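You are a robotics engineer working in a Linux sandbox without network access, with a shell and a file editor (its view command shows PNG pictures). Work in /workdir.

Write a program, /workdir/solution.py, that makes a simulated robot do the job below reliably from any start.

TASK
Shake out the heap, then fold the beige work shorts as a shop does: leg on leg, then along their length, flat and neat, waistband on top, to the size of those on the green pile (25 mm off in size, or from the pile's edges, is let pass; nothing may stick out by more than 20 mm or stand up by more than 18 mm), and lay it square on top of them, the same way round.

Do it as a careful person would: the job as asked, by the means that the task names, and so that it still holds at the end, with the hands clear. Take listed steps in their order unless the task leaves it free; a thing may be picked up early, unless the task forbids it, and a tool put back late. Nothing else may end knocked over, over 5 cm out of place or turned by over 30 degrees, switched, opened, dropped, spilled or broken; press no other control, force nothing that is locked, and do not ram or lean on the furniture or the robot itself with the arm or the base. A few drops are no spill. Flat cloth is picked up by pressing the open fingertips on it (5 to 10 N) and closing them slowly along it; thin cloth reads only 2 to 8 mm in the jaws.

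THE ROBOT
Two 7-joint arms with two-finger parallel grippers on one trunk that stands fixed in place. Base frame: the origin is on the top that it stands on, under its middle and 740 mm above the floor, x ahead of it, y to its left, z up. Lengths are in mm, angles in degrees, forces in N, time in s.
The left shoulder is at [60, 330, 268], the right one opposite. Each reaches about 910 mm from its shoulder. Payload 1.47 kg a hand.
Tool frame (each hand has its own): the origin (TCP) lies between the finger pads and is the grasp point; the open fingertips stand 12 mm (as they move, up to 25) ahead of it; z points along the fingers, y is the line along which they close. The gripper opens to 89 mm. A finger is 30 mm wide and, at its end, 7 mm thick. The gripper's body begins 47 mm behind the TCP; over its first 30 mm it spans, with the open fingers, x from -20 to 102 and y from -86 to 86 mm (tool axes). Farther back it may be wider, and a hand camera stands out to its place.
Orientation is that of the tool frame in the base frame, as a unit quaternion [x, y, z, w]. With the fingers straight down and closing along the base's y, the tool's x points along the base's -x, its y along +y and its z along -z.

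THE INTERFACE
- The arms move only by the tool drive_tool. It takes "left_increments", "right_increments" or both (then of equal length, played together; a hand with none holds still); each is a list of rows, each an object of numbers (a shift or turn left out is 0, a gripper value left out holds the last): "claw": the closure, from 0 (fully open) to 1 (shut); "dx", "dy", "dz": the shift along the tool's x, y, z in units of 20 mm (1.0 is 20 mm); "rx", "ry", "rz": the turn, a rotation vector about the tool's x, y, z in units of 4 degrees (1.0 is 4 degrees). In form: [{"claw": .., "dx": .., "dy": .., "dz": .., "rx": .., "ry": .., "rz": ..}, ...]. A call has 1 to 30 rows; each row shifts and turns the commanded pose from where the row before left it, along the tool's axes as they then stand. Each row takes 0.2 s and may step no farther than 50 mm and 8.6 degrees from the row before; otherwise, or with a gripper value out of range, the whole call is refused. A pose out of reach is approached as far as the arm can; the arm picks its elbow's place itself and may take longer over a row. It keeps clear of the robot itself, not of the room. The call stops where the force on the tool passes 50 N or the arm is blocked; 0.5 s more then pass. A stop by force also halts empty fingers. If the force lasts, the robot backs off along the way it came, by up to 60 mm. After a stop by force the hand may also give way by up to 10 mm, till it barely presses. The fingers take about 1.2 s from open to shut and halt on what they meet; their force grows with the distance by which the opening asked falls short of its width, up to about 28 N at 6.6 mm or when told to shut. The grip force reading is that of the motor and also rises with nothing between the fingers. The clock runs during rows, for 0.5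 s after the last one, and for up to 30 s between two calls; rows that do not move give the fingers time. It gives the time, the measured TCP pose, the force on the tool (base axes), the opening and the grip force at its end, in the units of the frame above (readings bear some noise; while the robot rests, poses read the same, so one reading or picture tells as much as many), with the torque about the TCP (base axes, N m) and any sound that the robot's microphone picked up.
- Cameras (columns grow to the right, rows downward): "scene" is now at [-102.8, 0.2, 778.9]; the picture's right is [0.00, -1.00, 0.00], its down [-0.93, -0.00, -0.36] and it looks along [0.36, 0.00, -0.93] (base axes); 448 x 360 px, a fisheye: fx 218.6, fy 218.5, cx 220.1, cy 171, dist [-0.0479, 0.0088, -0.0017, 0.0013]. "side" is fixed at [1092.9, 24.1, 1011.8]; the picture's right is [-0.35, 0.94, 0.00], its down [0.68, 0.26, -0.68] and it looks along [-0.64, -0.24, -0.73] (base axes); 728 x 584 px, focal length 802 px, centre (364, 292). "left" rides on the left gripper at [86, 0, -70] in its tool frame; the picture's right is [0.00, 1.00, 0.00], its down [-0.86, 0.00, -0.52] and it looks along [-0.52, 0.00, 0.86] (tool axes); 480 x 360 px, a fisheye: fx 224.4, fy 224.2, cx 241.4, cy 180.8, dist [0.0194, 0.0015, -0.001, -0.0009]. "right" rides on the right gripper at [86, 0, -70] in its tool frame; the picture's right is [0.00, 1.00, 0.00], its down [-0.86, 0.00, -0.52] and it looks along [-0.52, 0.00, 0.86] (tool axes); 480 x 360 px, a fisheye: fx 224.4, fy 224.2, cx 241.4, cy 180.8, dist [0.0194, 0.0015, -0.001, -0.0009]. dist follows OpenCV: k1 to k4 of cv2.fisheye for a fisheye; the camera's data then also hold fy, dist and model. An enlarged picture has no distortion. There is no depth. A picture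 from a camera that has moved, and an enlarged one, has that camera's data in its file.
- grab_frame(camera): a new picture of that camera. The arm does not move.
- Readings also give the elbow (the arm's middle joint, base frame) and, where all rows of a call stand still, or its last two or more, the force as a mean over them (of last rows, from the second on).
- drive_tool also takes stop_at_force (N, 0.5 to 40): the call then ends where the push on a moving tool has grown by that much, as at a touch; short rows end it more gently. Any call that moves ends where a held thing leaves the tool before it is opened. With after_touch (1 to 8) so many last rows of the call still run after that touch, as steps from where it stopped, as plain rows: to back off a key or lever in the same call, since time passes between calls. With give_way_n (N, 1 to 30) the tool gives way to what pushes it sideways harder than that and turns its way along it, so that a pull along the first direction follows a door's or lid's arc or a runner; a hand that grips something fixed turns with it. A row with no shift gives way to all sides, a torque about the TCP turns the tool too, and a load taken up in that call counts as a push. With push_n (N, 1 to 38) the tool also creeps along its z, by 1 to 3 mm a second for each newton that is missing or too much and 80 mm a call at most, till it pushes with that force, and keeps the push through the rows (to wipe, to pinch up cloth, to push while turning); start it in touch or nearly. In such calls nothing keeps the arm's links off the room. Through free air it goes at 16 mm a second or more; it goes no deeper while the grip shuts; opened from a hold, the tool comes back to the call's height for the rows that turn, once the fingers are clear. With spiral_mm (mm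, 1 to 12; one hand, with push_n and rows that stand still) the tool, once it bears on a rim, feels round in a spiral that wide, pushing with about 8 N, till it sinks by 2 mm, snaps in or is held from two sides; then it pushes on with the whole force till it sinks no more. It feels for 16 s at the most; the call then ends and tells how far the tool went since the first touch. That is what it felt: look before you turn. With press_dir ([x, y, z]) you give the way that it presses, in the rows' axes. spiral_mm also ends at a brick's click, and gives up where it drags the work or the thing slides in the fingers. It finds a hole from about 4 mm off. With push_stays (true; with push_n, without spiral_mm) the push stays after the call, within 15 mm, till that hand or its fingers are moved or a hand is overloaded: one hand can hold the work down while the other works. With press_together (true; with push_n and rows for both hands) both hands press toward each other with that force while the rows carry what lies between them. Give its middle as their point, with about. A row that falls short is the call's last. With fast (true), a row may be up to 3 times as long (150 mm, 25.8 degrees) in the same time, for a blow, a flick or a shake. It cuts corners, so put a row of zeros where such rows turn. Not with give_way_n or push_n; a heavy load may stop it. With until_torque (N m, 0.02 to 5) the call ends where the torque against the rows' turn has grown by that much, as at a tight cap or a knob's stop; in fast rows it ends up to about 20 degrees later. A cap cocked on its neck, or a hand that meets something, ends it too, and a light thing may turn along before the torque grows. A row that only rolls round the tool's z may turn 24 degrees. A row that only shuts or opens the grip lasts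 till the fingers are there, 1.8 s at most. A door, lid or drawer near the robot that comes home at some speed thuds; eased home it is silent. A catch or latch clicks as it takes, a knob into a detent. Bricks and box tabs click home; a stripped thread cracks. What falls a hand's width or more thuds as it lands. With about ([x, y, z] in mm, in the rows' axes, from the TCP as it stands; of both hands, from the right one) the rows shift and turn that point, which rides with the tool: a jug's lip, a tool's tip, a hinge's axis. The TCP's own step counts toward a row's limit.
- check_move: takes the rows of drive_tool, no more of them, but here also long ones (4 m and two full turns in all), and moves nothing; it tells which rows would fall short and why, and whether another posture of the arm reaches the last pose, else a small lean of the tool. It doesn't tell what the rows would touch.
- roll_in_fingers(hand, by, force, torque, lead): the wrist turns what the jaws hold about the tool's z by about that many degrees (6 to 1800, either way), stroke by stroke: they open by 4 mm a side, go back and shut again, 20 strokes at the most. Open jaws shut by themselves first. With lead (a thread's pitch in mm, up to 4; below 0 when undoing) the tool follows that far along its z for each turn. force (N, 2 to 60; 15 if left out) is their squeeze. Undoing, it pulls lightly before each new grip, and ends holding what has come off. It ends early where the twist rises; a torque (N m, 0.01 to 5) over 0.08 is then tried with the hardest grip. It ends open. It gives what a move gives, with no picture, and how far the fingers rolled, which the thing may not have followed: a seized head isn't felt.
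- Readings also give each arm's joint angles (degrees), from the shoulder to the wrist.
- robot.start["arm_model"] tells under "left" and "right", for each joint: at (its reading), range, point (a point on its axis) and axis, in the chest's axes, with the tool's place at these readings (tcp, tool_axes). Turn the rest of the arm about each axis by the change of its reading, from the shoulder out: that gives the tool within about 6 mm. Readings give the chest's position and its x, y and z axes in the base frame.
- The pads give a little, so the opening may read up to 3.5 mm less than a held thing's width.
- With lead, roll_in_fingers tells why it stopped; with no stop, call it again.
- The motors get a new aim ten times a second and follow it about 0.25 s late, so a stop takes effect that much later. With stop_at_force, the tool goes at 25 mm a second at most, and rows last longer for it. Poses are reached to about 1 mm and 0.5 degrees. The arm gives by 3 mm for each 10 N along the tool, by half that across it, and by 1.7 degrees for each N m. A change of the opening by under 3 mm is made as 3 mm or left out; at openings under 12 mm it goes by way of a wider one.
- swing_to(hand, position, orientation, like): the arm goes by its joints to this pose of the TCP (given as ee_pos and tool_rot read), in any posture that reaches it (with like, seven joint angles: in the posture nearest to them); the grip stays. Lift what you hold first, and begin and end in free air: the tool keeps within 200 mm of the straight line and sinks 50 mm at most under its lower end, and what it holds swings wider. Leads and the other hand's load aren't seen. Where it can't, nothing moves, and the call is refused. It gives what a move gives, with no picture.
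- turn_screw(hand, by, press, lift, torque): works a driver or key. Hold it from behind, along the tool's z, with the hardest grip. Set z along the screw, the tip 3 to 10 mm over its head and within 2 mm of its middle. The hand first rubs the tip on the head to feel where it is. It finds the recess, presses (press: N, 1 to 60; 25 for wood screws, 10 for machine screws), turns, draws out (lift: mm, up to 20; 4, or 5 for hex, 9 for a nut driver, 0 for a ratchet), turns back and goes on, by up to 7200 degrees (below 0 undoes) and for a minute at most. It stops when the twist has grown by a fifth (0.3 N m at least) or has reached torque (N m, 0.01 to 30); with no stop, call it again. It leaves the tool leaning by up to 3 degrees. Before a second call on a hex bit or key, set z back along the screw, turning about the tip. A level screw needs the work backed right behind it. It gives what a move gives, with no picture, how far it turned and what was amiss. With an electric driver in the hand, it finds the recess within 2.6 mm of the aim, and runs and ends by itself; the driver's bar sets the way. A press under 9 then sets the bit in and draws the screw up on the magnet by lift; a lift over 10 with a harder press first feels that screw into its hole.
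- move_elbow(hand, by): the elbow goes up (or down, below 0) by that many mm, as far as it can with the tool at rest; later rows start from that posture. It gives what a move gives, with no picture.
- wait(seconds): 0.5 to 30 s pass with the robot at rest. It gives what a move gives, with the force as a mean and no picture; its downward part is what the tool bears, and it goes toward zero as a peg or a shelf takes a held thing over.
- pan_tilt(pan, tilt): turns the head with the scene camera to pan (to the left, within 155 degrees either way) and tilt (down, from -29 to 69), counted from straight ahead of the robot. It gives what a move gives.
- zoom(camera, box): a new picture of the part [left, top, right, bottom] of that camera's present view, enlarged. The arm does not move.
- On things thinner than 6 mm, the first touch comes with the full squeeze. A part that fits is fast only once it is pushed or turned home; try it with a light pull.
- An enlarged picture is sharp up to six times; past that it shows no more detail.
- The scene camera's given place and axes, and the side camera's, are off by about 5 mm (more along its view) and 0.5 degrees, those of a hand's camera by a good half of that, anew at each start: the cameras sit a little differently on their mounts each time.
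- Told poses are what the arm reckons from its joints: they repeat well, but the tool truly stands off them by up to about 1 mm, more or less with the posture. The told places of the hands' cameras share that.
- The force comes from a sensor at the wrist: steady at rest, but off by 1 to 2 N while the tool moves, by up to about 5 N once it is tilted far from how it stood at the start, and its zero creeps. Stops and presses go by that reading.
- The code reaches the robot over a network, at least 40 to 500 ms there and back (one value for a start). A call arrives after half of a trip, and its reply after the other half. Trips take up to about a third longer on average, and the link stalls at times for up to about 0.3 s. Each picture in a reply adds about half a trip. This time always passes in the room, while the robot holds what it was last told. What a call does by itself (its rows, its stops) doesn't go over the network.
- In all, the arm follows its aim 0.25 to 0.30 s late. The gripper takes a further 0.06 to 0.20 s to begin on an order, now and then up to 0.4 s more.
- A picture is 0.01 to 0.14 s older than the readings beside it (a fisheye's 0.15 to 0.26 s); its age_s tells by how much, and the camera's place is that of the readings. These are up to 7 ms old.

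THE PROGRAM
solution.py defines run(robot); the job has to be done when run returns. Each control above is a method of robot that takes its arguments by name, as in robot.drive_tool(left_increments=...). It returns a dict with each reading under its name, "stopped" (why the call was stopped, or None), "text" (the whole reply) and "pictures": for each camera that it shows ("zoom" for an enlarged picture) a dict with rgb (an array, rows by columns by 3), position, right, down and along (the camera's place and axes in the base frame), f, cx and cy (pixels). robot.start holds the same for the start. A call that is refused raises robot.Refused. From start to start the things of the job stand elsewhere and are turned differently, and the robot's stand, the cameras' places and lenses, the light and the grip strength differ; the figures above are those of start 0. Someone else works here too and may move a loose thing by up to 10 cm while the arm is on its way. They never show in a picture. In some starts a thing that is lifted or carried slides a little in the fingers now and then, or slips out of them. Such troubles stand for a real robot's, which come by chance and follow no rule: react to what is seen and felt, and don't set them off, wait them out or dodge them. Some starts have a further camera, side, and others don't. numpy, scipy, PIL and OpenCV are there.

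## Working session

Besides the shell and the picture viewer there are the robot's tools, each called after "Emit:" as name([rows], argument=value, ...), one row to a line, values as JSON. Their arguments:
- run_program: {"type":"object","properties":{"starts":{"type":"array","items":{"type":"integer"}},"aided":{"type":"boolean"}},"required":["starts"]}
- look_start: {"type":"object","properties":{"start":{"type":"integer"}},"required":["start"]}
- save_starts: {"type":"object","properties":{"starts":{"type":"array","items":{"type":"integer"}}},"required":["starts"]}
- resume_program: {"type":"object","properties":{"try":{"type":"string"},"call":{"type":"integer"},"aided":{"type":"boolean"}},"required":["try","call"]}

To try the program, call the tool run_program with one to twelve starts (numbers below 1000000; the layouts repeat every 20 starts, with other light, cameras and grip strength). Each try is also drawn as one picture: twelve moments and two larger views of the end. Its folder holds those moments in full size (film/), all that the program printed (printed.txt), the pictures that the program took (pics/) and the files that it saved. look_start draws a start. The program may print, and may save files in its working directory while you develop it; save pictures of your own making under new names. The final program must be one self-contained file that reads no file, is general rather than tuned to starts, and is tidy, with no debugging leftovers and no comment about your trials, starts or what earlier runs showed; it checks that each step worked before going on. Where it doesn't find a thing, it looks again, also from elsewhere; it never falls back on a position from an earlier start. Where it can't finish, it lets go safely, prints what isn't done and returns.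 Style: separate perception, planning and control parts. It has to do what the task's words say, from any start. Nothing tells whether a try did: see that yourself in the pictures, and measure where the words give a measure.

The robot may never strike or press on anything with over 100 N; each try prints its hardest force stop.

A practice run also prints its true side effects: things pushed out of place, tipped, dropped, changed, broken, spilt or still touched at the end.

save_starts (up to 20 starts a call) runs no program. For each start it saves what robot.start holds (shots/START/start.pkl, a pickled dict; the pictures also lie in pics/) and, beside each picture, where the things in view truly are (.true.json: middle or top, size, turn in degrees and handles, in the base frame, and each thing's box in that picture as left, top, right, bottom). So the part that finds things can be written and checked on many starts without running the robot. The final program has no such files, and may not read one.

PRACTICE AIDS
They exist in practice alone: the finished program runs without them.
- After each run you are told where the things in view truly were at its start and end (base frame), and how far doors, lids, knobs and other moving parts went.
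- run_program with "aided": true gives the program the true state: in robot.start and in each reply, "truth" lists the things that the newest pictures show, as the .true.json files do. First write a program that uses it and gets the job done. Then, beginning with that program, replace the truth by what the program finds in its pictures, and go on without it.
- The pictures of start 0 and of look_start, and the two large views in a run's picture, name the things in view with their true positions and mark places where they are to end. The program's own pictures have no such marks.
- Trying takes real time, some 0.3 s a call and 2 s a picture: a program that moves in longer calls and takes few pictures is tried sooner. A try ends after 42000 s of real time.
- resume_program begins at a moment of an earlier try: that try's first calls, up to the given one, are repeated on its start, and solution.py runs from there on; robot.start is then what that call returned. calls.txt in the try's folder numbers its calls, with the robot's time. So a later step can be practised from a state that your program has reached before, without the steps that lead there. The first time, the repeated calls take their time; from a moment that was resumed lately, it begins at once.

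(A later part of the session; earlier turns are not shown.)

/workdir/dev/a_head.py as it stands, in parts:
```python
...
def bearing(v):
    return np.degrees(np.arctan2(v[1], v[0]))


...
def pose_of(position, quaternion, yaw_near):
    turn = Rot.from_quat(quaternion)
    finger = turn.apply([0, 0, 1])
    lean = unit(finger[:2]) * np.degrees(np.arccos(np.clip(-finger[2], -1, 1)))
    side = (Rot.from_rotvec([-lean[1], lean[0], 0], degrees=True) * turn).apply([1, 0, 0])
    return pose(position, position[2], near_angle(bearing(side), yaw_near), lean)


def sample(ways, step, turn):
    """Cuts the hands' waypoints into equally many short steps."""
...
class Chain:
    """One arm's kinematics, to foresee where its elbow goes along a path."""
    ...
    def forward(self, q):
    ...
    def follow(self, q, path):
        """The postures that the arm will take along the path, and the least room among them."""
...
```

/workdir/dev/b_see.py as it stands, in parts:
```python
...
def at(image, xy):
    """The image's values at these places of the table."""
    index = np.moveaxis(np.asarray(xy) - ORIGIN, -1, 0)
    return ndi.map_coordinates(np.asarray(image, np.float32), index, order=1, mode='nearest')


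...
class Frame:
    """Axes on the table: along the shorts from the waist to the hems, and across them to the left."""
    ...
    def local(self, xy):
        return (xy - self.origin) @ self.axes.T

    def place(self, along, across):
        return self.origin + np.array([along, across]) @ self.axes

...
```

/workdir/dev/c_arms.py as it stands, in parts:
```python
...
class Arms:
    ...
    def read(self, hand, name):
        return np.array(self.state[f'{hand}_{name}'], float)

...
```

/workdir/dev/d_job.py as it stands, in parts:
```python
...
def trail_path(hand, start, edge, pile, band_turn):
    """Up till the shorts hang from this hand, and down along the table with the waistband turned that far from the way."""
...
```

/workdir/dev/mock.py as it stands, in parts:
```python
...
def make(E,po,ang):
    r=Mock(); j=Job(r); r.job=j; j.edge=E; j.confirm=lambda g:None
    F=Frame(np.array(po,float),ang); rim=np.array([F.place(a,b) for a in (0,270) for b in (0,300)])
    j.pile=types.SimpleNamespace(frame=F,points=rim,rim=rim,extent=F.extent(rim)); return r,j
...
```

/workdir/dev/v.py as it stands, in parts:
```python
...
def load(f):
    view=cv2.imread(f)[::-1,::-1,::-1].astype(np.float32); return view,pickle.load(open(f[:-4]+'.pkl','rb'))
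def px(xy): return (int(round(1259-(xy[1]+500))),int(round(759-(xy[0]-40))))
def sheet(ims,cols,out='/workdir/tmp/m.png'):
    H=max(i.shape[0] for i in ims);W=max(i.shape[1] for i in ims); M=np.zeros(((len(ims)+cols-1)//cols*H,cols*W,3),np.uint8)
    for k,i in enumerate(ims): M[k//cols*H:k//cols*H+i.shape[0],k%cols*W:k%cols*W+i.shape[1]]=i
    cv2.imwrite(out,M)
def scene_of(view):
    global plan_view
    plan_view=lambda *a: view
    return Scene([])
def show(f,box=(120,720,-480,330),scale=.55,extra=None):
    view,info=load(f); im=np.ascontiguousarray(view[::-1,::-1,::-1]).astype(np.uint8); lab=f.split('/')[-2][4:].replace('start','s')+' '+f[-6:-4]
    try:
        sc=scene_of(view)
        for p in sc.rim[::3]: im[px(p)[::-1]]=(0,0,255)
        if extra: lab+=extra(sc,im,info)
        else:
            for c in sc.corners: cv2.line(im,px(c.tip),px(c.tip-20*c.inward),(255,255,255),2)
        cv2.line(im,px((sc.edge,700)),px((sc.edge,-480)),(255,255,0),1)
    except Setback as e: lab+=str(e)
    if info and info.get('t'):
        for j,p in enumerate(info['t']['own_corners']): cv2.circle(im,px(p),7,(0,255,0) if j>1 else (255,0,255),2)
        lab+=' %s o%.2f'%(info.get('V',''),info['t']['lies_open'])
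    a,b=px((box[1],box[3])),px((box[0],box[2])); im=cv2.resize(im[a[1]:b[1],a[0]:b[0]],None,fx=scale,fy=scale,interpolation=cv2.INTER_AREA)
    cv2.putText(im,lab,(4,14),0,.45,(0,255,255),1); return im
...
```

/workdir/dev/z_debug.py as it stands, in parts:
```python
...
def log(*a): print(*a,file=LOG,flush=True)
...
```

View /workdir/tmp/m.png

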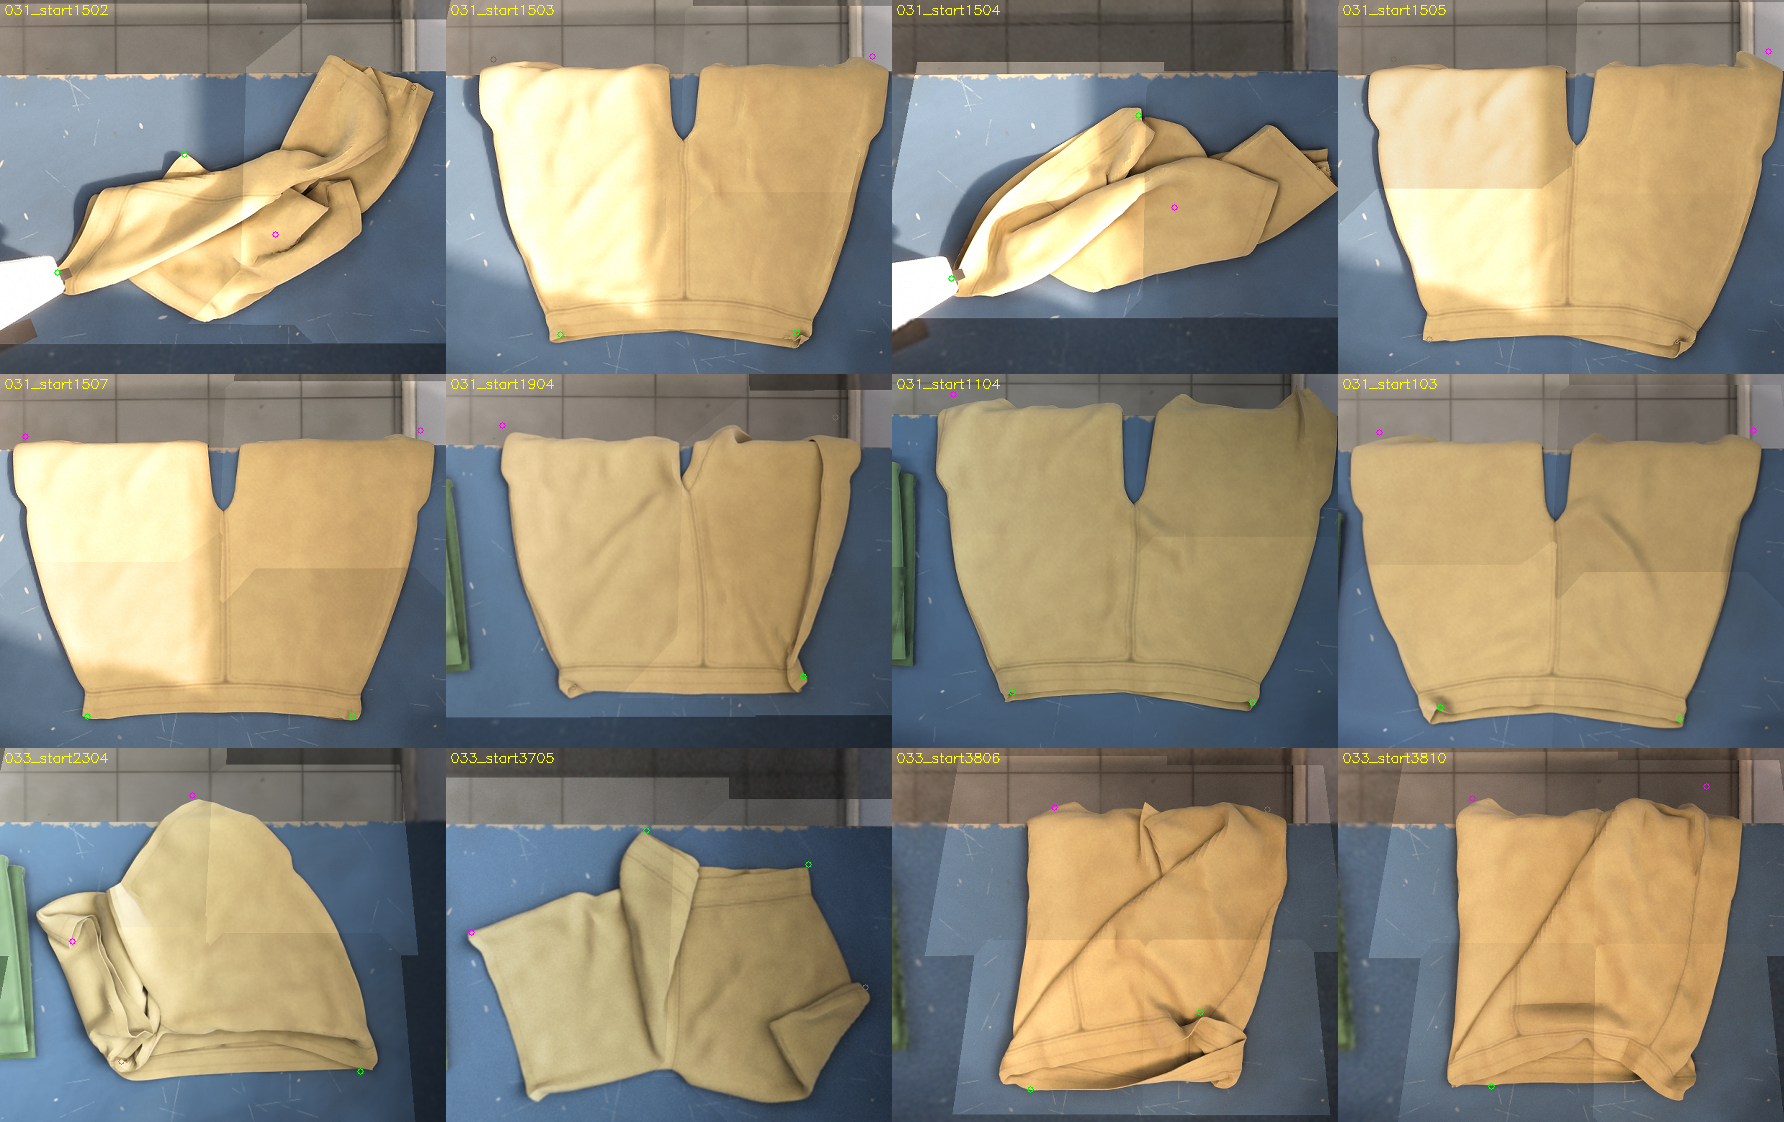

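```bash
cd /workdir; cat > tmp/lays_all.py <<'E'
import re,glob,pickle
out=[]
for f in sorted(glob.glob('/workdir/runs/0[13]*/log.txt')):
    n=None
    for l in open(f):
        m=re.match(r'VIEW (\d+)',l)
        if m: n=int(m.group(1))
        if l.startswith('lay ') and n:
            v=[float(x) for x in re.findall(r'-?\d+\.?\d*',l)]
            out.append((f[:-7]+'view%02d.png'%n,v[:4]))
pickle.dump(out,open('/workdir/tmp/lays_all.pkl','wb')); print(len(out),[o[0][14:-4] for o in out])
E
python3 tmp/lays_all.py
python3 - <<'E'
exec(open('/workdir/dev/v.py').read().split("if __name__")[0])
ims=[]
for f,c in (('033_start29/view04',(240,80)),('033_start38/view09',(240,40)),('033_start23/view07',(270,-80)),('031_start15/view07',(250,-25))):
    v,i=load('/workdir/runs/'+f+'.png'); L=np.log(v.mean(-1)+8); L=L-cv2.GaussianBlur(L,(0,0),8); x,y=px(c)
    im=np.clip(128+900*L[::-1,::-1],0,255).astype(np.uint8)[y-90:y+50,x-70:x+70]
    ims.append(cv2.cvtColor(cv2.resize(im,None,fx=3,fy=3,interpolation=cv2.INTER_CUBIC),cv2.COLOR_GRAY2BGR))
sheet(ims,4)
E
```

```text
31 ['031_start0/view03', '031_start1/view03', '031_start10/view03', '031_start11/view04', '031_start12/view03', '031_start15/view03', '031_start15/view05', '031_start15/view06', '031_start15/view07', '031_start19/view04', '031_start4/view03', '031_start5/view03', '031_start7/view03', '031_start8/view03', '033_start22/view04', '033_start23/view04', '033_start23/view07', '033_start29/view04', '033_start29/view05', '033_start29/view08', '033_start29/view09', '033_start32/view03', '033_start33/view04', '033_start37/view05', '033_start37/view06', '033_start38/view06', '033_start38/view09', '033_start38/view10', '033_start39/view04', '033_start41/view05', '033_start55/view13']
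```

View /workdir/tmp/m.png

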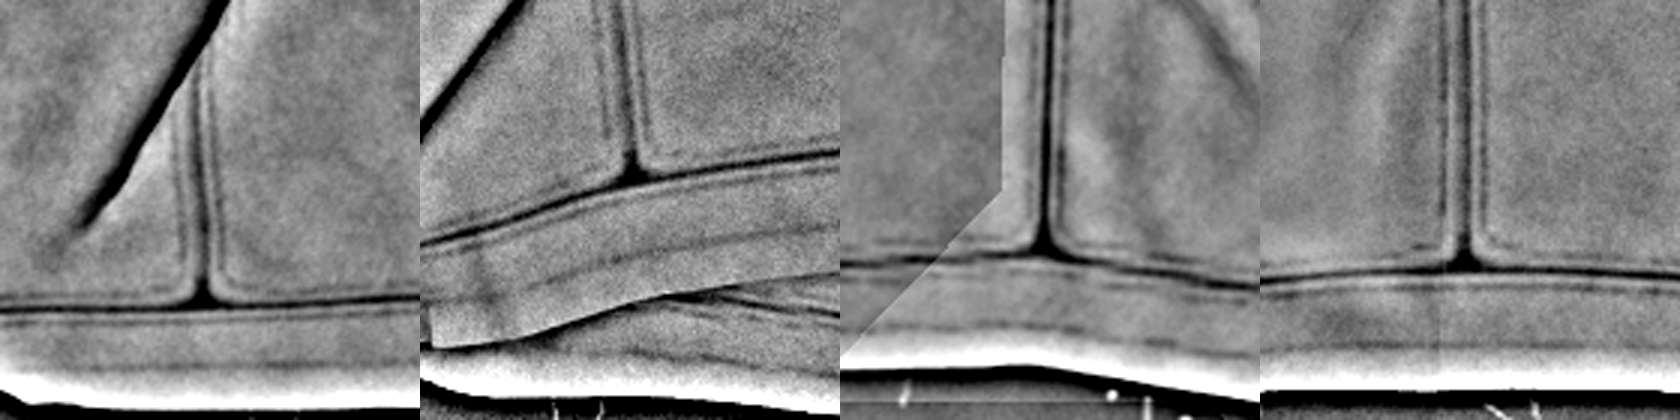

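```bash
cd /workdir; ls runs/032_start7; grep -E 'TOP|ROW|SIDE|own|passed' runs/032_start7/log.txt | cut -c1-200; python3 - <<'E'
exec(open('/workdir/dev/v.py').read().split("if __name__")[0])
ims=[]
for f in ('033_start41/view07','033_start41/view08','033_start22/view06','033_start22/view07','033_start32/view05','033_start32/view06'):
    v,i=load('/workdir/runs/'+f+'.png'); x,y=px((i['pile'].min(0)+i['pile'].max(0))/2)
    im=np.ascontiguousarray(v[::-1,::-1,::-1]).astype(np.uint8)[y-175:y+180,x-185:x+185]; im=cv2.resize(im,None,fx=1.25,fy=1.25,interpolation=cv2.INTER_CUBIC)
    cv2.putText(im,f+' %d'%i['t']['top_z'],(4,14),0,.5,(0,255,255),1); ims.append(im)
for f in glob.glob('/workdir/runs/032_start7/side*.png'):
    im=cv2.imread(f); ims.append(cv2.resize(im,None,fx=462/im.shape[1],fy=462/im.shape[1]))
sheet(ims,4)
E
```

```text
calls.txt
film
film.png
log.txt
pics
printed.txt
side1.pkl
side1.png
solution.py
SIDE
   own [[433, 544, 33], [395, 531, 33], [368, 434, 39], [359, 399, 49]] neck [368.0, 248.0, 34.0] open 0.31 top 68.0 corners [[603, 247, 38], [600, 514, 33], [395, 531, 33], [367, 238, 36]]
ROW 258
TOP 67.0
ROW 232
TOP 64.0
ROW 204
TOP 63.0
ROW 176
TOP 64.0
ROW 146
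TOP 64.0
ROW 116
t=329.1 r=2002 drive L[452, 438, 66, 1, 0, 0] F[-0.5  0.7  5.4] w20.0 g0 m135 R[250, -334, 850, 0, 70, 0] F[-0.7 -0.6  1. ] w88.8 g0 m49 stopped in row 4 (left hand): the force on the tool passed its 
```

View /workdir/tmp/m.png

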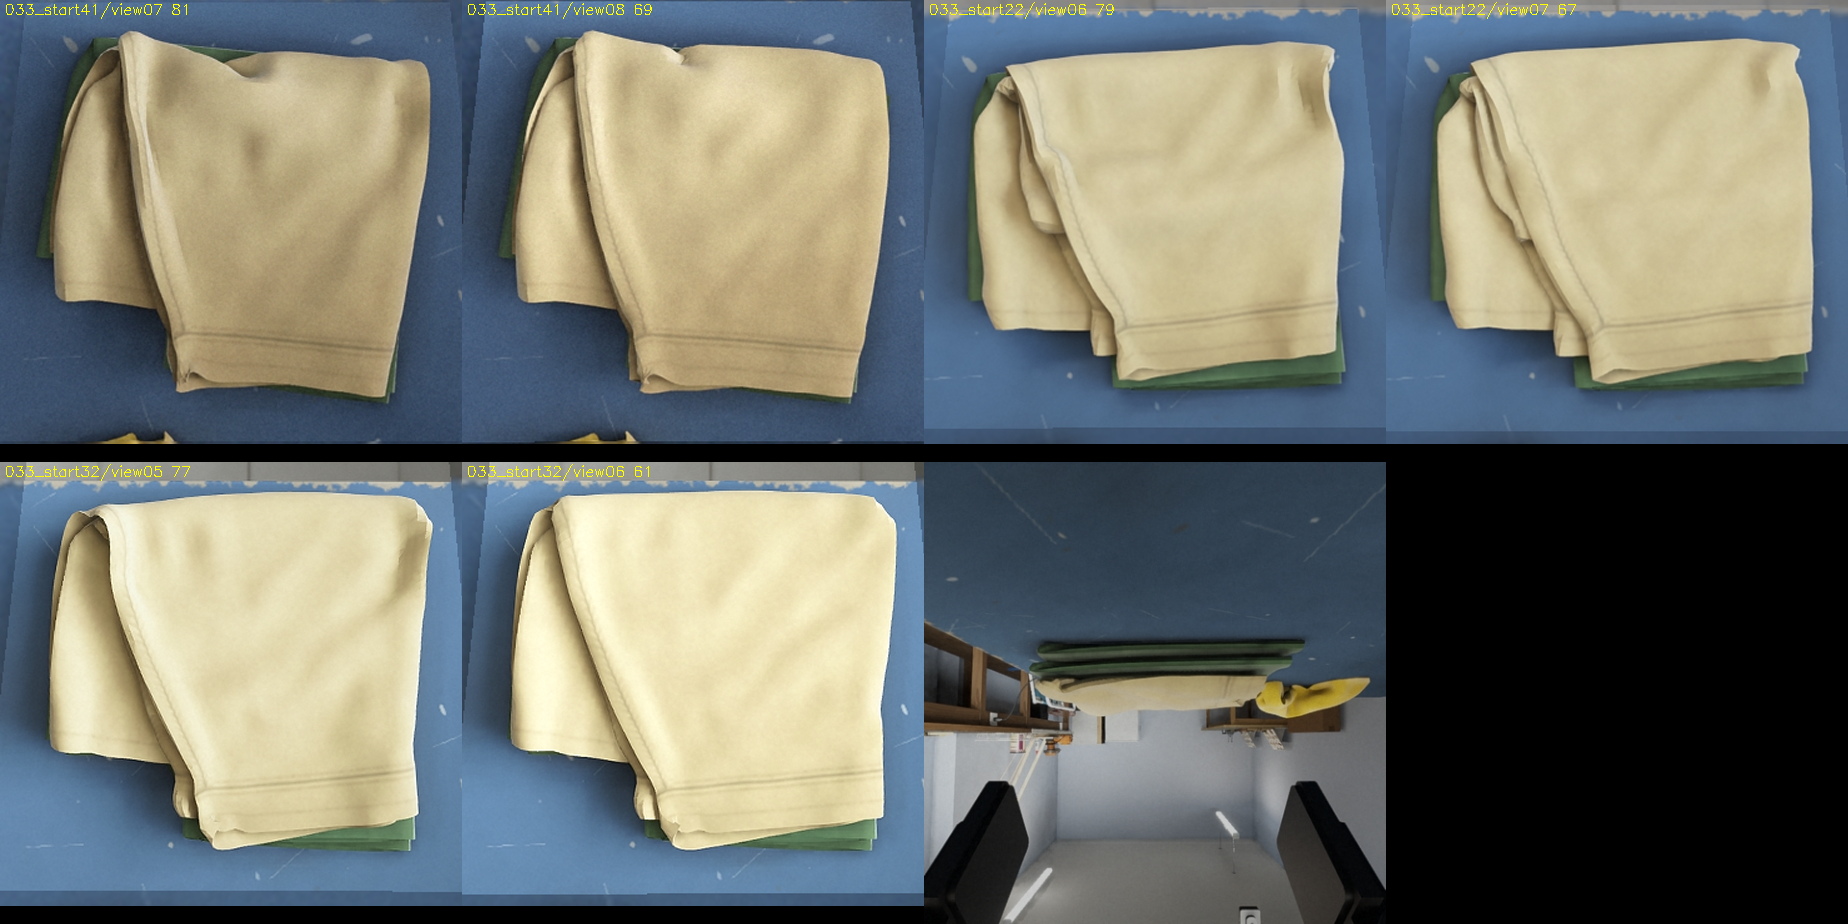

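```bash
cd /workdir; cat > tmp/k6.py <<'E'
exec(open('/workdir/dev/mock.py').read())
ch=Chain('right',S); r,j=make(580,(230.3,306.7),-7)
q=np.array([-73,-19,105,60,34,51,37.])
t,R,_,_=ch.forward(q); p=pose_of(t,Rot.from_matrix(R).as_quat(),0); print(p)
ways=trail_path('right',p,580,j.pile,100); print(np.array(ways))
for step,turn in ((45,10),(45,8),(15,4)):
    path=sample({'right':np.array([p,*ways[3:]])},step,turn)['right']
    qs,room=ch.follow(q,path); print(step,room)
    for k in qs[::max(1,len(qs)//9)]: print('  ',k,round(ch.room(k)))
E
python3 tmp/k6.py; grep -h -A7 '^trail right' runs/033_start{32,33,35,38}/log.txt | grep -E '^trail|wait|drive' | sed -E 's/L\[[^R]*R/R/; s/F\[[^]]*\]//; s/\| \[[^]]*\]//' | cut -c1-150 | head -70
```

```text
[441. 188. 702.   2.  38.  51.]
[[ 418.   41.  702.    2.   33.   35.]
 [ 407.  -92.  720.    2.   32.   30.]
 [ 446.  189.  700.    2.   39.   52.]
 [ 433.   38.  500.    2.    8.    8.]
 [ 408. -152.  260.    2.    0.    0.]
 [ 380. -345.   45.    2.    0.    0.]]
45 39.0399411564602
   [-73. -19. 105.  60.  34.  51.  37.] 66
   [-69. -15. 101.  63.  27.  68.  37.] 56
   [-75. -16. 103.  62.  25.  86.  35.] 60
   [-84. -21. 106.  62.  24. 100.  30.] 69
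   [-48. -18.  73.  88.  20.  89.  25.] 67
   [-37. -25.  58. 106.  23.  83.  15.] 97
   [-35. -29.  53. 121.  24.  77.   8.] 105
   [-34. -30.  51. 134.  25.  68.   1.] 105
   [-36. -29.  49. 145.  26.  57.  -7.] 105
   [-40. -22.  49. 154.  24.  44. -13.] 94
   [-51.  -9.  51. 159.  15.  27. -15.] 39
45 39.039941242336454
   [-73. -19. 105.  60.  34.  51.  37.] 66
   [-69. -16. 101.  63.  27.  66.  38.] 56
   [-73. -16. 102.  62.  25.  81.  36.] 57
   [-80. -19. 105.  62.  25.  95.  32.] 65
   [-65. -11.  97.  77.  13.  92.  33.] 43
   [-40. -21.  63.  98.  21.  86.  20.] 85
   [-36. -27.  55. 114.  24.  80.  11.] 104
   [-35. -29.  52. 127.  24.  73.   5.] 105
   [-35. -30.  50. 140.  25.  63.  -3.] 105
   [-37. -26.  49. 150.  25.  51. -10.] 105
   [-44. -16.  50. 157.  22.  36. -15.] 67
15 28.660385119773615
   [-73. -19. 105.  60.  34.  51.  37.] 66
   [-69. -15. 101.  63.  27.  69.  37.] 55
   [-77. -17. 103.  62.  25.  88.  34.] 61
   [-78. -18. 103.  67.  20.  97.  30.] 62
   [-37. -14.  66.  92.  14.  87.  27.] 73
   [-32. -23.  54. 109.  20.  81.  17.] 100
   [-30. -26.  50. 123.  21.  74.   9.] 105
   [-30. -28.  47. 137.  22.  65.   2.] 105
   [-32. -26.  45. 148.  23.  53.  -6.] 105
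   [-38. -17.  44. 156.  20.  38. -12.] 78
trail right -90
t=42.8 r=569 drive R[370, -192, 400, 119, 0, 0]  w2.4 g26 m69   [-8, -27, 22, 112, 10, 94, -106] gap 416
t=46.1 r=629 drive R[405, -92, 720, 173, 32, 30]  w2.4 g26 m50   [6, -14, 14, 63, 18, 88, -145] gap 400
t=47.6 r=654 drive R[409, -93, 720, 173, 33, 30]  w2.4 g25 m51   [5, -14, 15, 63, 19, 88, -145] gap 401
t=49.8 r=686 drive R[434, 179, 699, 173, 37, 50]  w2.4 g26 m105   [19, 8, 41, 62, -11, 49, -114] gap 189
t=51.0 r=702 wait R[434, 178, 700, 173, 37, 50]  w2.4 g26 m105   [19, 8, 41, 62, -11, 50, -114] gap 190
t=55.9 r=799 drive R[377, -344, 46, 154, 0, 0]  w2.4 g25 m41   [-14, -6, 12, 160, 3, 26, -159] gap 439
trail right -90
t=45.4 r=504 drive R[385, -199, 400, 121, 0, 0]  w2.8 g28 m81   [-14, -26, 26, 111, 11, 93, -111] gap 419
t=48.4 r=569 drive R[408, -92, 719, 164, 33, 30]  w2.5 g28 m56   [-2, -15, 19, 63, 21, 88, -138] gap 396
t=49.9 r=595 drive R[408, -92, 720, 165, 32, 30]  w2.5 g28 m57   [-3, -14, 20, 62, 22, 89, -138] gap 397
t=51.7 r=629 drive R[502, 151, 703, 165, 45, 49]  w2.5 g28 m105   [13, 12, 44, 62, -16, 44, -110] gap 235
t=52.7 r=646 wait R[503, 150, 702, 165, 45, 48]  w2.5 g28 m105   [13, 12, 44, 62, -16, 44, -110] gap 236
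t=57.5 r=739 drive R[384, -345, 43, 154, 1, 0]  w2.5 g28 m43   [-21, -5, 19, 159, 4, 25, -160] gap 445
trail right -90
t=168.4 r=2272 drive R[347, -156, 400, 116, 0, 0]  w1.5 g28 m86   [-11, -31, 29, 113, 14, 95, -100] gap 376
t=170.9 r=2311 drive R[386, -112, 617, 154, 22, 20]  w0.0 g22 m58 stopped in row 9 (right hand): the held thing left the tool; the commanded pose is n
t=177.1 r=2341 drive R[335, -100, 490, 0, 15, 0]  w79.5 g0 m70   [-1, -31, 29, 101, 8, 93, 28] gap 353
trail right -90
t=211.1 r=2721 drive R[332, -98, 400, 93, 0, 0]  w2.1 g28 m105   [-16, -30, 39, 109, 19, 96, -72] gap 331
t=215.0 r=2779 drive R[406, -92, 720, 173, 32, 30]  w1.5 g28 m54   [0, -15, 18, 64, 21, 88, -146] gap 400
t=216.6 r=2799 drive R[408, -92, 720, 173, 32, 30]  w1.5 g28 m55   [0, -14, 18, 62, 21, 89, -146] gap 400
t=218.7 r=2826 drive R[440, 209, 701, 173, 39, 54]  w1.5 g28 m105   [20, 13, 45, 62, -19, 43, -109] gap 168
t=219.9 r=2839 wait R[441, 209, 699, 172, 39, 54]  w1.5 g28 m105   [19, 13, 45, 62, -18, 42, -109] gap 168
t=224.8 r=2908 drive R[381, -344, 44, 155, 0, 0]  w1.5 g28 m43   [-19, -6, 17, 159, 4, 26, -161] gap 443
trail right 100
t=237.3 r=3077 drive R[399, -212, 400, 155, 0, 0]  w1.5 g28 m76   [-14, -24, 25, 110, 9, 93, -145] gap 427
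t=243.1 r=3147 drive R[407, -94, 721, 3, 32, 31]  w1.5 g28 m105   [-44, -21, 38, 61, 44, 97, 14] gap 407
t=244.7 r=3167 drive R[407, -92, 720, 3, 32, 30]  w1.5 g28 m105   [-43, -21, 38, 61, 43, 96, 14] gap 408
t=247.0 r=3194 drive R[441, 209, 700, 2, 39, 55]  w1.5 g28 m80   [-73, -32, 87, 58, 62, 55, 29] gap 234
t=248.1 r=3208 wait R[440, 209, 700, 3, 39, 55]  w1.5 g28 m80   [-73, -32, 87, 58, 62, 55, 29] gap 233
t=253.0 r=3280 drive R[380, -343, 43, 3, 0, 0]  w1.5 g27 m41   [-72, -16, 75, 158, 33, 30, -29] gap 405
trail right 100
t=297.9 r=3996 drive R[416, -120, 562, 110, 6, 3]  w1.5 g28 m71   [-4, -1, 34, 61, 0, 113, -80] gap 393
t=302.6 r=4042 drive R[408, -94, 719, 3, 32, 30]  w1.5 g28 m67   [-14, -16, 26, 63, 28, 90, 20] gap 440
t=304.2 r=4064 drive R[407, -91, 721, 2, 33, 30]  w1.5 g28 m69   [-16, -16, 27, 62, 28, 90, 21] gap 441
t=306.3 r=4087 drive R[440, 210, 701, 2, 39, 55]  w1.5 g29 m83   [9, 17, 61, 61, -28, 44, 65] gap 239
t=307.5 r=4100 wait R[441, 209, 699, 2, 39, 55]  w1.5 g28 m83   [9, 16, 62, 62, -28, 44, 65] gap 239
t=312.6 r=4164 drive R[381, -344, 45, 3, 0, 0]  w1.5 g28 m40   [-34, -6, 33, 159, 9, 26, -11] gap 461
trail right -90
t=360.2 r=4572 drive R[473, -162, 399, -135, 0, 0]  w2.7 g25 m75   [-64, -21, 70, 93, 19, 94, 141] gap 409
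t=367.0 r=4652 drive R[429, -116, 613, 70, 22, 20]  w2.7 g26 m70   [-14, -18, 26, 77, 22, 92, -51] gap 439
t=370.8 r=4699 drive R[406, -91, 720, 173, 32, 30]  w2.7 g25 m55   [0, -14, 18, 63, 20, 89, -146] gap 422
t=372.5 r=4719 drive R[407, -92, 720, 172, 33, 30]  w2.7 g26 m55   [0, -15, 18, 63, 21, 88, -146] gap 422
t=374.6 r=4744 drive R[440, 209, 700, 172, 39, 55]  w2.7 g25 m104   [19, 13, 45, 62, -18, 42, -109] gap 178
t=375.8 r=4757 wait R[441, 209, 698, 172, 39, 55]  w2.7 g24 m105   [19, 13, 45, 62, -17, 42, -110] gap 179
t=380.8 r=4821 drive R[381, -347, 46, 154, 0, 0]  w2.7 g25 m43   [-19, -6, 17, 159, 4, 26, -160] gap 443
trail right 100
t=393.3 r=4982 drive R[402, -213, 399, 154, 0, 0]  w2.7 g24 m76   [-14, -24, 25, 109, 10, 92, -145] gap 440
t=399.0 r=5041 drive R[408, -92, 720, 3, 32, 30]  w2.7 g25 m105   [-44, -21, 38, 61, 44, 96, 14] gap 434
t=400.7 r=5061 drive R[407, -92, 721, 3, 32, 30]  w2.7 g25 m105   [-44, -21, 39, 60, 43, 97, 15] gap 435
t=402.9 r=5085 drive R[441, 210, 700, 2, 39, 54]  w2.7 g25 m78   [-73, -31, 88, 59, 60, 54, 29] gap 238
t=404.0 r=5096 wait R[440, 210, 700, 3, 39, 55]  w2.7 g25 m78   [-72, -31, 88, 59, 60, 54, 29] gap 237
t=409.0 r=5151 drive R[380, -342, 43, 3, 0, 0]  w2.7 g25 m42   [-70, -14, 74, 158, 30, 30, -26] gap 441
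trail right -90
t=78.7 r=1183 drive R[356, -172, 400, 76, 0, 0]  w1.6 g25 m105   [-27, -35, 36, 112, 20, 97, -69] gap 347
t=83.0 r=1250 drive R[406, -92, 720, 172, 33, 30]  w1.6 g25 m58   [-4, -15, 21, 63, 23, 89, -146] gap 377
t=84.7 r=1275 drive R[407, -91, 719, 172, 32, 30]  w1.6 g24 m59   [-5, -14, 21, 62, 23, 89, -146] gap 377
t=86.6 r=1310 drive R[438, 160, 702, 172, 37, 48]  w1.6 g24 m95   [9, 7, 50, 63, -10, 51, -115] gap 195
t=87.8 r=1328 wait R[440, 159, 701, 172, 38, 48]  w1.6 g26 m95   [8, 7, 50, 64, -10, 50, -115] gap 195
t=92.7 r=1416 drive R[380, -346, 46, 154, 0, 0]  w1.6 g25 m47   [-24, -6, 22, 159, 6, 26, -161] gap 427
trail right 100
t=105.1 r=1618 drive R[400, -212, 401, 154, 0, 0]  w1.6 g25 m84   [-18, -24, 27, 109, 11, 93, -147] gap 394
t=110.9 r=1695 drive R[408, -91, 719, 2, 32, 30]  w1.6 g25 m105   [-50, -23, 39, 61, 48, 98, 14] gap 370
t=112.5 r=1717 drive R[408, -92, 720, 2, 33, 29]  w1.6 g25 m105   [-50, -22, 40, 60, 47, 98, 14] gap 371
t=114.6 r=1746 drive R[440, 160, 701, 2, 37, 48]  w1.6 g25 m83   [-68, -31, 77, 60, 60, 64, 28] gap 260
t=115.8 r=1760 wait R[439, 160, 700, 2, 37, 49]  w1.6 g25 m83   [-68, -31, 77, 60, 60, 65, 27] gap 259
t=120.8 r=1835 drive R[381, -345, 45, 2, 0, 0]  w1.6 g25 m40   [-76, -22, 81, 157, 41, 34, -34] gap 348
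trail right -90
t=159.1 r=2190 drive R[417, -207, 399, 156, 0, 0]  w4.8 g17 m37   [10, -18, 7, 107, 2, 91, -139] gap 409
```

```bash
cd /workdir; cat > tmp/t_tee.py <<'E'
exec(open('/workdir/dev/v.py').read().split("if __name__")[0])
log=lambda *a:None
def grooves(light, frame, places, length):
    strip = ndi.uniform_filter1d(at(light, frame.origin + places @ frame.axes), length, axis=0)
    return np.minimum(np.roll(strip, 3, 1), np.roll(strip, -3, 1)) - strip
def middle_seam(scene, frame):
    light = ndi.gaussian_filter(np.log(scene.view.mean(-1) + 8), .8)
    places = np.stack(np.meshgrid(np.arange(-20., 170), np.arange(-210., 211), indexing='ij'), -1)
    found=[]
    for skew in range(-20, 21, 4):
        turned = Frame(frame.origin, frame.angle + skew)
        stem = np.roll(grooves(light, turned, places, 31), -24, 0)
        band = ndi.maximum_filter1d(grooves(light, turned, places.swapaxes(0, 1), 15).T, 5, axis=0)
        sides = ndi.maximum_filter1d(stem, 3, axis=1)
        parts=[stem, 3*(np.roll(sides, 6, 1) + np.roll(sides, -6, 1)), np.roll(band, 18, 1), np.roll(band, -18, 1)]
        score = np.min(parts, 0)[30:130,30:-30]
        k = np.unravel_index(np.argmax(score), score.shape)
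        xy=turned.place(*places[30:130,30:-30][k]); sc=score.copy(); sc[:,max(0,k[1]-25):k[1]+25]=0
        found.append((score[k], xy, skew, [round(1000*p[30:130,30:-30][k]) for p in parts],sc.max()))
    best=max(found,key=lambda f:f[0]); second=max([f[4] if np.linalg.norm(f[1]-best[1])<25 else f[0] for f in found])
    return best,second
ims=[]
for f,v in pickle.load(open('/workdir/tmp/lays_all.pkl','rb')):
    view,i=load(f); sc=scene_of(view)
    l,r=np.array(v[:2]),np.array(v[2:]); F=Frame((l+r)/2,bearing(l-r)-90)
    (s,xy,skew,parts,_),s2=middle_seam(sc,F); own=np.array(i['t']['own_corners'])[2:,:2]
    print(f[14:-4],'%.0f (next %.0f)'%(1000*s,1000*s2),parts,skew,F.local(xy).round(),'own',F.local(own).round().tolist(),i['t']['neck'])
    im=np.ascontiguousarray(view[::-1,::-1,::-1]).astype(np.uint8); cv2.circle(im,px(xy),7,(0,0,255),2); x,y=px(F.origin); im=im[max(0,y-150):y+30,x-220:x+220].copy()
    cv2.putText(im,f[14:-4]+' %.0f'%(1000*s),(4,14),0,.5,(0,255,255),1); ims.append(im)
sheet(ims,4)
E
python3 tmp/t_tee.py
```

```text
031_start0/view03 81 (next 10) [118, 81, 88, 86] 0 [55. -1.] own [[3.0, 170.0], [2.0, -167.0]] [228.0, -10.0, 2.0]
031_start1/view03 49 (next 5) [49, 65, 78, 78] -4 [66.  5.] own [[12.0, -173.0], [22.0, 159.0]] [222.0, -7.0, 5.0]
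031_start10/view03 43 (next 6) [50, 43, 71, 94] 0 [ 56. -16.] own [[0.0, 170.0], [-0.0, -180.0]] [232.0, -24.0, 1.0]
031_start11/view04 35 (next 6) [35, 37, 42, 116] 4 [62. -2.] own [[12.0, -174.0], [12.0, 161.0]] [240.0, -43.0, 7.0]
031_start12/view03 63 (next 4) [63, 115, 85, 81] -4 [53. -2.] own [[1.0, -183.0], [9.0, 170.0]] [189.0, 21.0, 9.0]
031_start15/view03 55 (next 7) [55, 81, 96, 102] 4 [ 64. -16.] own [[22.0, -171.0], [10.0, 157.0]] [223.0, -37.0, 9.0]
031_start15/view05 62 (next 7) [62, 67, 85, 93] 8 [ 60. -23.] own [[27.0, -175.0], [0.0, 166.0]] [214.0, -24.0, 8.0]
031_start15/view06 54 (next 7) [54, 84, 108, 118] 0 [47. -8.] own [[2.0, -180.0], [-1.0, 182.0]] [211.0, -34.0, 7.0]
031_start15/view07 67 (next 6) [67, 112, 97, 92] 0 [45. -6.] own [[2.0, -183.0], [-1.0, 184.0]] [210.0, -19.0, 7.0]
031_start19/view04 52 (next 4) [52, 54, 86, 92] 0 [ 31. -24.] own [[10.0, -161.0], [12.0, 158.0]] [231.0, -70.0, 2.0]
031_start4/view03 74 (next 5) [99, 79, 76, 74] 0 [ 51. -16.] own [[-0.0, 176.0], [4.0, -173.0]] [225.0, -21.0, 2.0]
031_start5/view03 8 (next 5) [77, 8, 28, 55] 0 [ 58. -12.] own [[2.0, 174.0], [2.0, -178.0]] [233.0, -23.0, 2.0]
031_start7/view03 53 (next 5) [63, 53, 60, 91] 0 [55. -7.] own [[5.0, 178.0], [5.0, -170.0]] [268.0, -79.0, 2.0]
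031_start8/view03 16 (next 6) [62, 20, 16, 57] 0 [59. -6.] own [[3.0, 166.0], [4.0, -179.0]] [258.0, -52.0, 2.0]
033_start22/view04 77 (next 6) [109, 77, 86, 77] 0 [ 51. -11.] own [[-1.0, 180.0], [3.0, -175.0]] [246.0, -43.0, 2.0]
033_start23/view04 3 (next 2) [3, 4, 3, 5] 16 [72. -7.] own [[-138.0, 65.0], [-12.0, -242.0]] [224.0, -11.0, 3.0]
033_start23/view07 8 (next 5) [8, 225, 11, 28] 0 [ 50. -32.] own [[-2.0, 176.0], [-6.0, -167.0]] [239.0, -32.0, 2.0]
033_start29/view04 48 (next 3) [56, 48, 70, 85] 4 [18. 97.] own [[-15.0, -93.0], [36.0, 92.0]] [192.0, 85.0, 2.0]
033_start29/view05 66 (next 3) [66, 68, 88, 89] 0 [ 15. 100.] own [[-19.0, -92.0], [32.0, 91.0]] [185.0, 90.0, 2.0]
033_start29/view08 35 (next 4) [58, 45, 35, 112] 16 [18. 93.] own [[-8.0, -125.0], [-29.0, 72.0]] [151.0, 33.0, 4.0]
033_start29/view09 8 (next 5) [8, 11, 42, 12] -16 [ 94. 101.] own [[-5.0, -119.0], [66.0, 79.0]] [266.0, 43.0, 2.0]
033_start32/view03 4 (next 4) [5, 225, 4, 61] 0 [ 55. -13.] own [[6.0, 181.0], [4.0, -171.0]] [231.0, -10.0, 1.0]
033_start33/view04 50 (next 3) [50, 132, 80, 81] 0 [ 49. -11.] own [[-3.0, 184.0], [-2.0, -176.0]] [245.0, -43.0, 2.0]
033_start37/view05 5 (next 4) [5, 9, 7, 8] 20 [ -2. 159.] own [[323.0, -192.0], [367.0, 34.0]] [521.0, -41.0, 1.0]
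033_start37/view06 4 (next 4) [4, 10, 5, 5] 20 [ 31. 131.] own [[331.0, -202.0], [380.0, 45.0]] [526.0, -31.0, 2.0]
033_start38/view06 55 (next 13) [55, 63, 101, 98] 12 [72. 47.] own [[104.0, -117.0], [-10.0, 114.0]] [246.0, 22.0, 5.0]
033_start38/view09 59 (next 15) [59, 65, 71, 62] 0 [56. 70.] own [[27.0, -100.0], [-11.0, 125.0]] [229.0, 36.0, 5.0]
033_start38/view10 7 (next 6) [15, 10, 7, 16] 0 [62. 75.] own [[20.0, -81.0], [-3.0, 113.0]] [243.0, 30.0, 4.0]
033_start39/view04 16 (next 5) [45, 16, 39, 92] 4 [ 54. -14.] own [[-4.0, 176.0], [1.0, -177.0]] [241.0, -32.0, 2.0]
033_start41/view05 34 (next 4) [60, 34, 70, 63] -4 [50. -6.] own [[3.0, 183.0], [0.0, -183.0]] [207.0, -12.0, 2.0]
033_start55/view13 5 (next 3) [6, 5, 8, 21] 4 [86. 49.] own [[68.0, 56.0], [139.0, 136.0]] [200.0, 165.0, 8.0]
```

View /workdir/tmp/m.png

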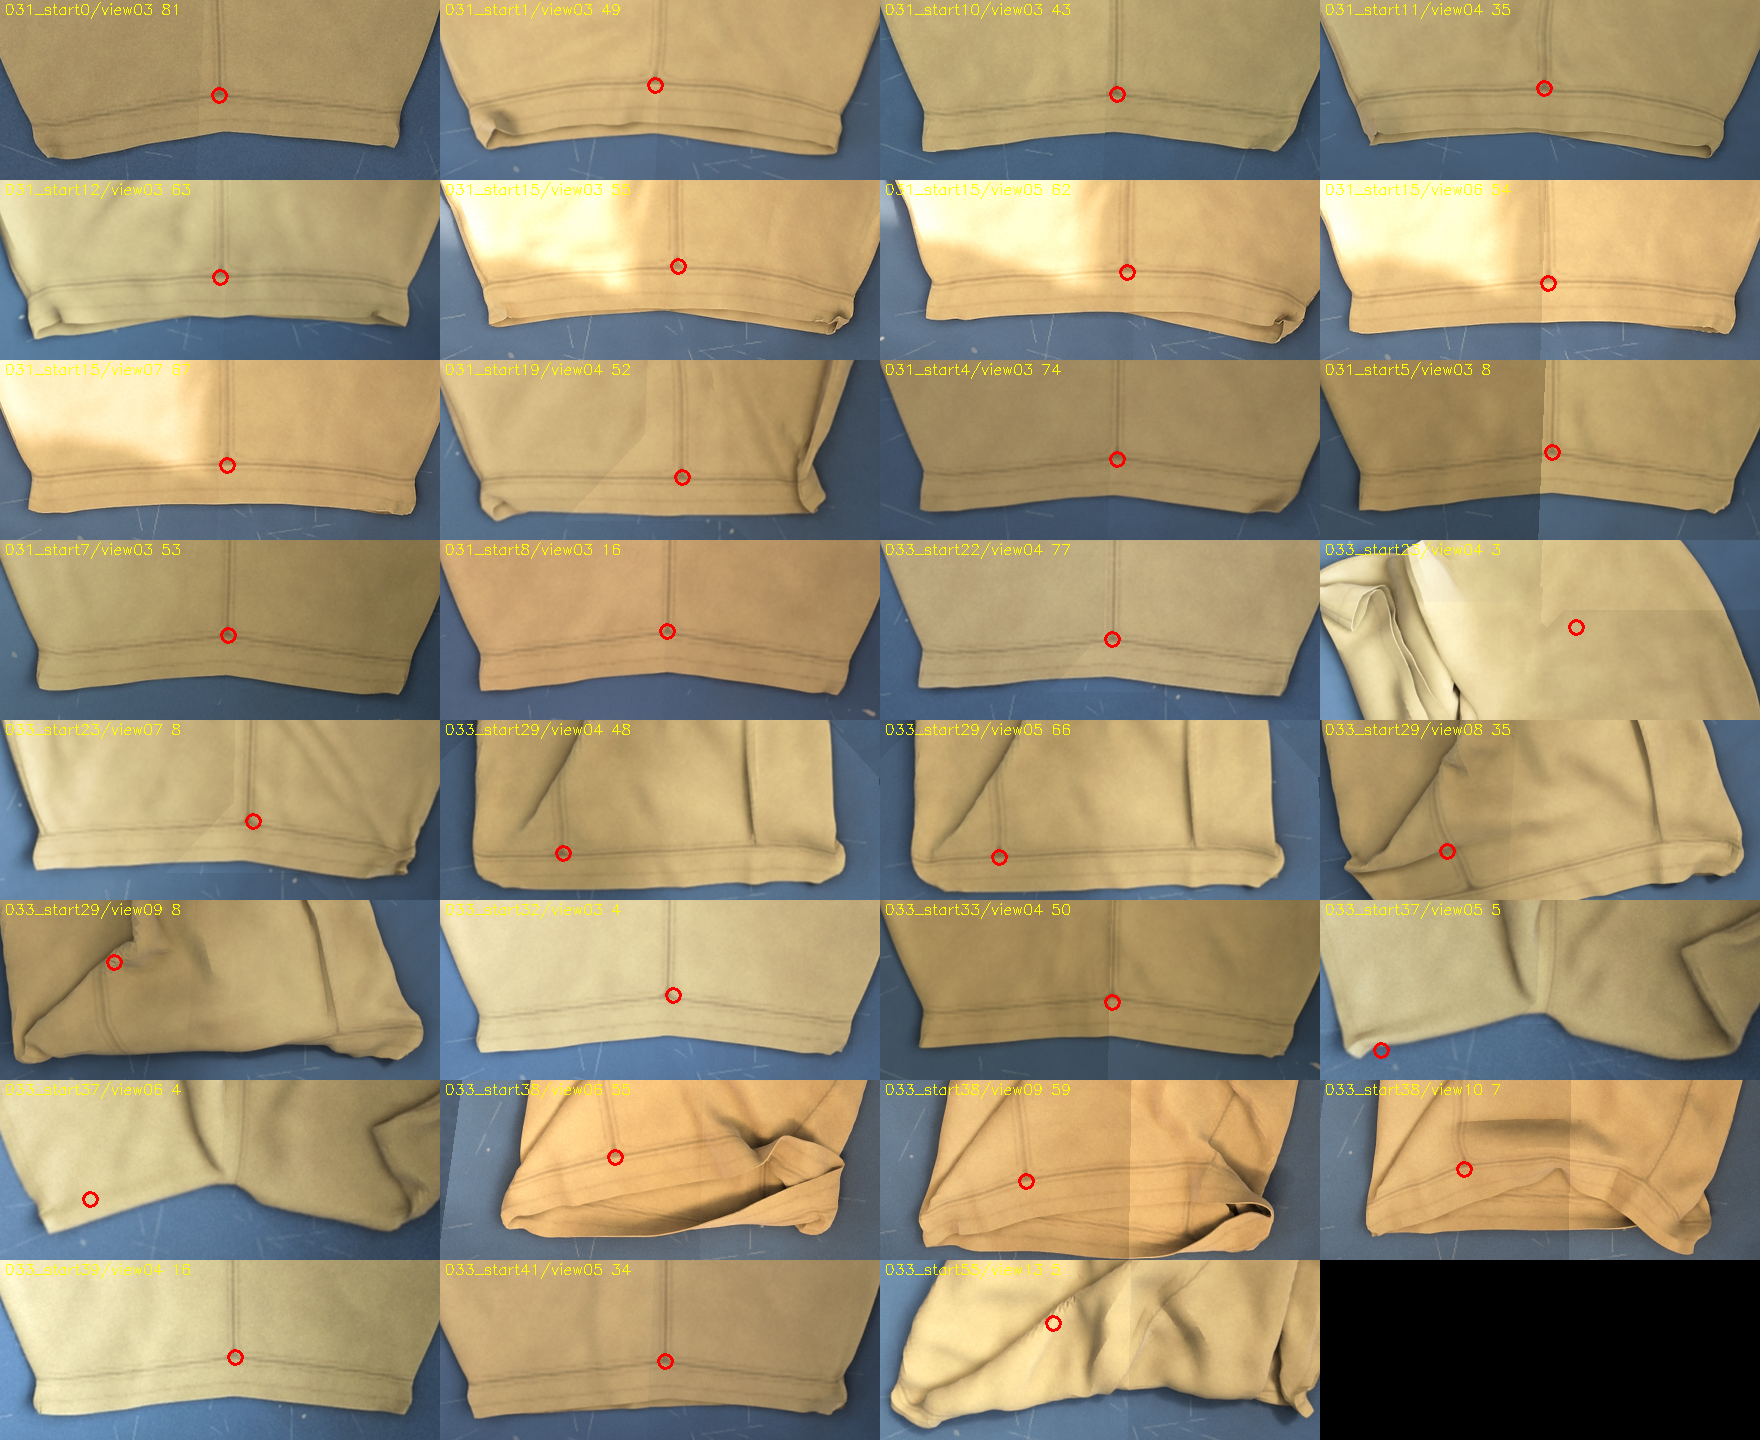

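```bash
cd /workdir; for r in runs/03[13]_*; do echo "${r:5} $(grep '^pile' $r/log.txt | cut -c6-22 | tr '\n' '|') $(grep '^confirm' $r/log.txt | grep -c ' 20$') $(grep '^confirm' $r/log.txt | head -2 | sed -E 's/^confirm [a-z]+ \[[^]]*\]//' | tr '\n' ' ')"; done; python3 - <<'E'
import pickle,glob,numpy as np
for r in sorted(glob.glob('/workdir/runs/01[4-7]_*')+glob.glob('/workdir/runs/03[13]_*')):
    s=int(r.split('start')[-1]); f=r+'/pics/000_scene.true.json'
    import os,json
    g=[]
    for p in sorted(glob.glob(r+'/view*.pkl')):
        i=pickle.load(open(p,'rb'))
        if isinstance(i,dict) and i.get('green'): g.append(i['green']['centre'][:2])
    if g:
        g=np.array(g); d=np.ptp(g,0)
        if d.max()>8: print(r,d)
E
```

```text
031_start0 [313.  339.8] 1.5|[313.  339.9] 1.5| 3  [ 0.  -8.4] 25  [13.3 -2.3] 25 
031_start1 [226.4 308.3] -7.|[226.4 307.3] -7.| 3  [ 3.1 -4.9] 25  [-2.8 -7.5] 25 
031_start10 [335.9 314.1] 1.0|[335.5 313.5] 1.0| 3  [-6.7  0.3] 25  [-1.2  4.7] 25 
031_start11 [279.9 266.6] -1.| 0  [ 0.5 -5.8] 25  [ 0.1 -6. ] 25 
031_start12 [262.5 289.3] -1.| 0  [2.5 3.5] 25  [-0.9 -0.5] 25 
031_start15 [255.9 323.7] 9.0| 2  [-1.3 -0.7] 25  [0.9 2.2] 25 
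031_start19 [270.3 260.1] 5.5| 0  [-2.6 -0.7] 25  [-7.3  3.3] 25 
031_start2 [258.6 269.7] 3.0| 0  [ 1.5 -2. ] 25  [-5.2 -6.1] 25 
031_start4 [339.1 325. ] 6.0|[338.8 324.8] 6.0| 3  [-1.7  3.1] 25  [1.8 4.6] 25 
031_start5 [344.  312.2] -1.|[343.6 311.2] -1.| 3  [-1.7 -5.9] 25  [1.2 4.7] 25 
031_start7 [336.3 228.3] 1.0|[336.2 228.5] 1.0| 3  [ 5.7 -6.7] 25  [3.7 3.6] 25 
031_start8 [361.6 257.1] 2.0|[361.  257.7] 1.5| 4  [ -2.7 -12.4] 25  [ 8.3 -1.2] 25 
033_start21 [230.3 306.7] -7.| 0  [3.3 0.4] 25  [ 6.3 -1.7] 25 
033_start22 [262. 264.] 3.5 [|[262.  264.2] 3.5| 3  [-1.3 -5.1] 25  [-1.8  0.2] 25 
033_start23 [253.9 255.8] 3.0|[253.9 256.1] 3.0| 4  [2.3 5.1] 25  [-0.8 -4. ] 25 
033_start29 [219.6 327.8] -4.| 2  [-0.8 -2. ] 25  [ 3.7 -3.1] 25 
033_start32 [265.5 295.8] -1.|[266.5 295.8] -1.| 3  [10.6 -1.3] 25  [-2.7 -4.8] 25 
033_start33 [363.4 267.5] 4.5|[363.3 267.5] 4.5| 3  [ 3.8 -4.7] 25  [-4.   4.7] 25 
033_start35 [258.9 328. ] 8.5| 0  [ 3.7 -7.4] 25  [ 3.7 -2.2] 25 
033_start37 [233.9 294.1] 2.5| 1  [ 1.3 -5.6] 25  [ 4.4 -2.5] 25 
033_start38 [265.3 277. ] 5.5| 0  [1.2 0.3] 25  [ 2.5 -2.8] 25 
033_start39 [268.1 267.3] 5.5|[268.2 267.4] 5.5| 5  [-1.2 -0.5] 25  [ 0.1 -0.3] 25 
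033_start41 [229.5 310.6] -7.|[229.3 310.5] -7.| 3  [0.3 3.2] 25  [-2. -6.] 25 
033_start55 [260.6 325.2] 8.5| 1  [1.2 1.8] 25  [-2.7  4.9] 25 
```

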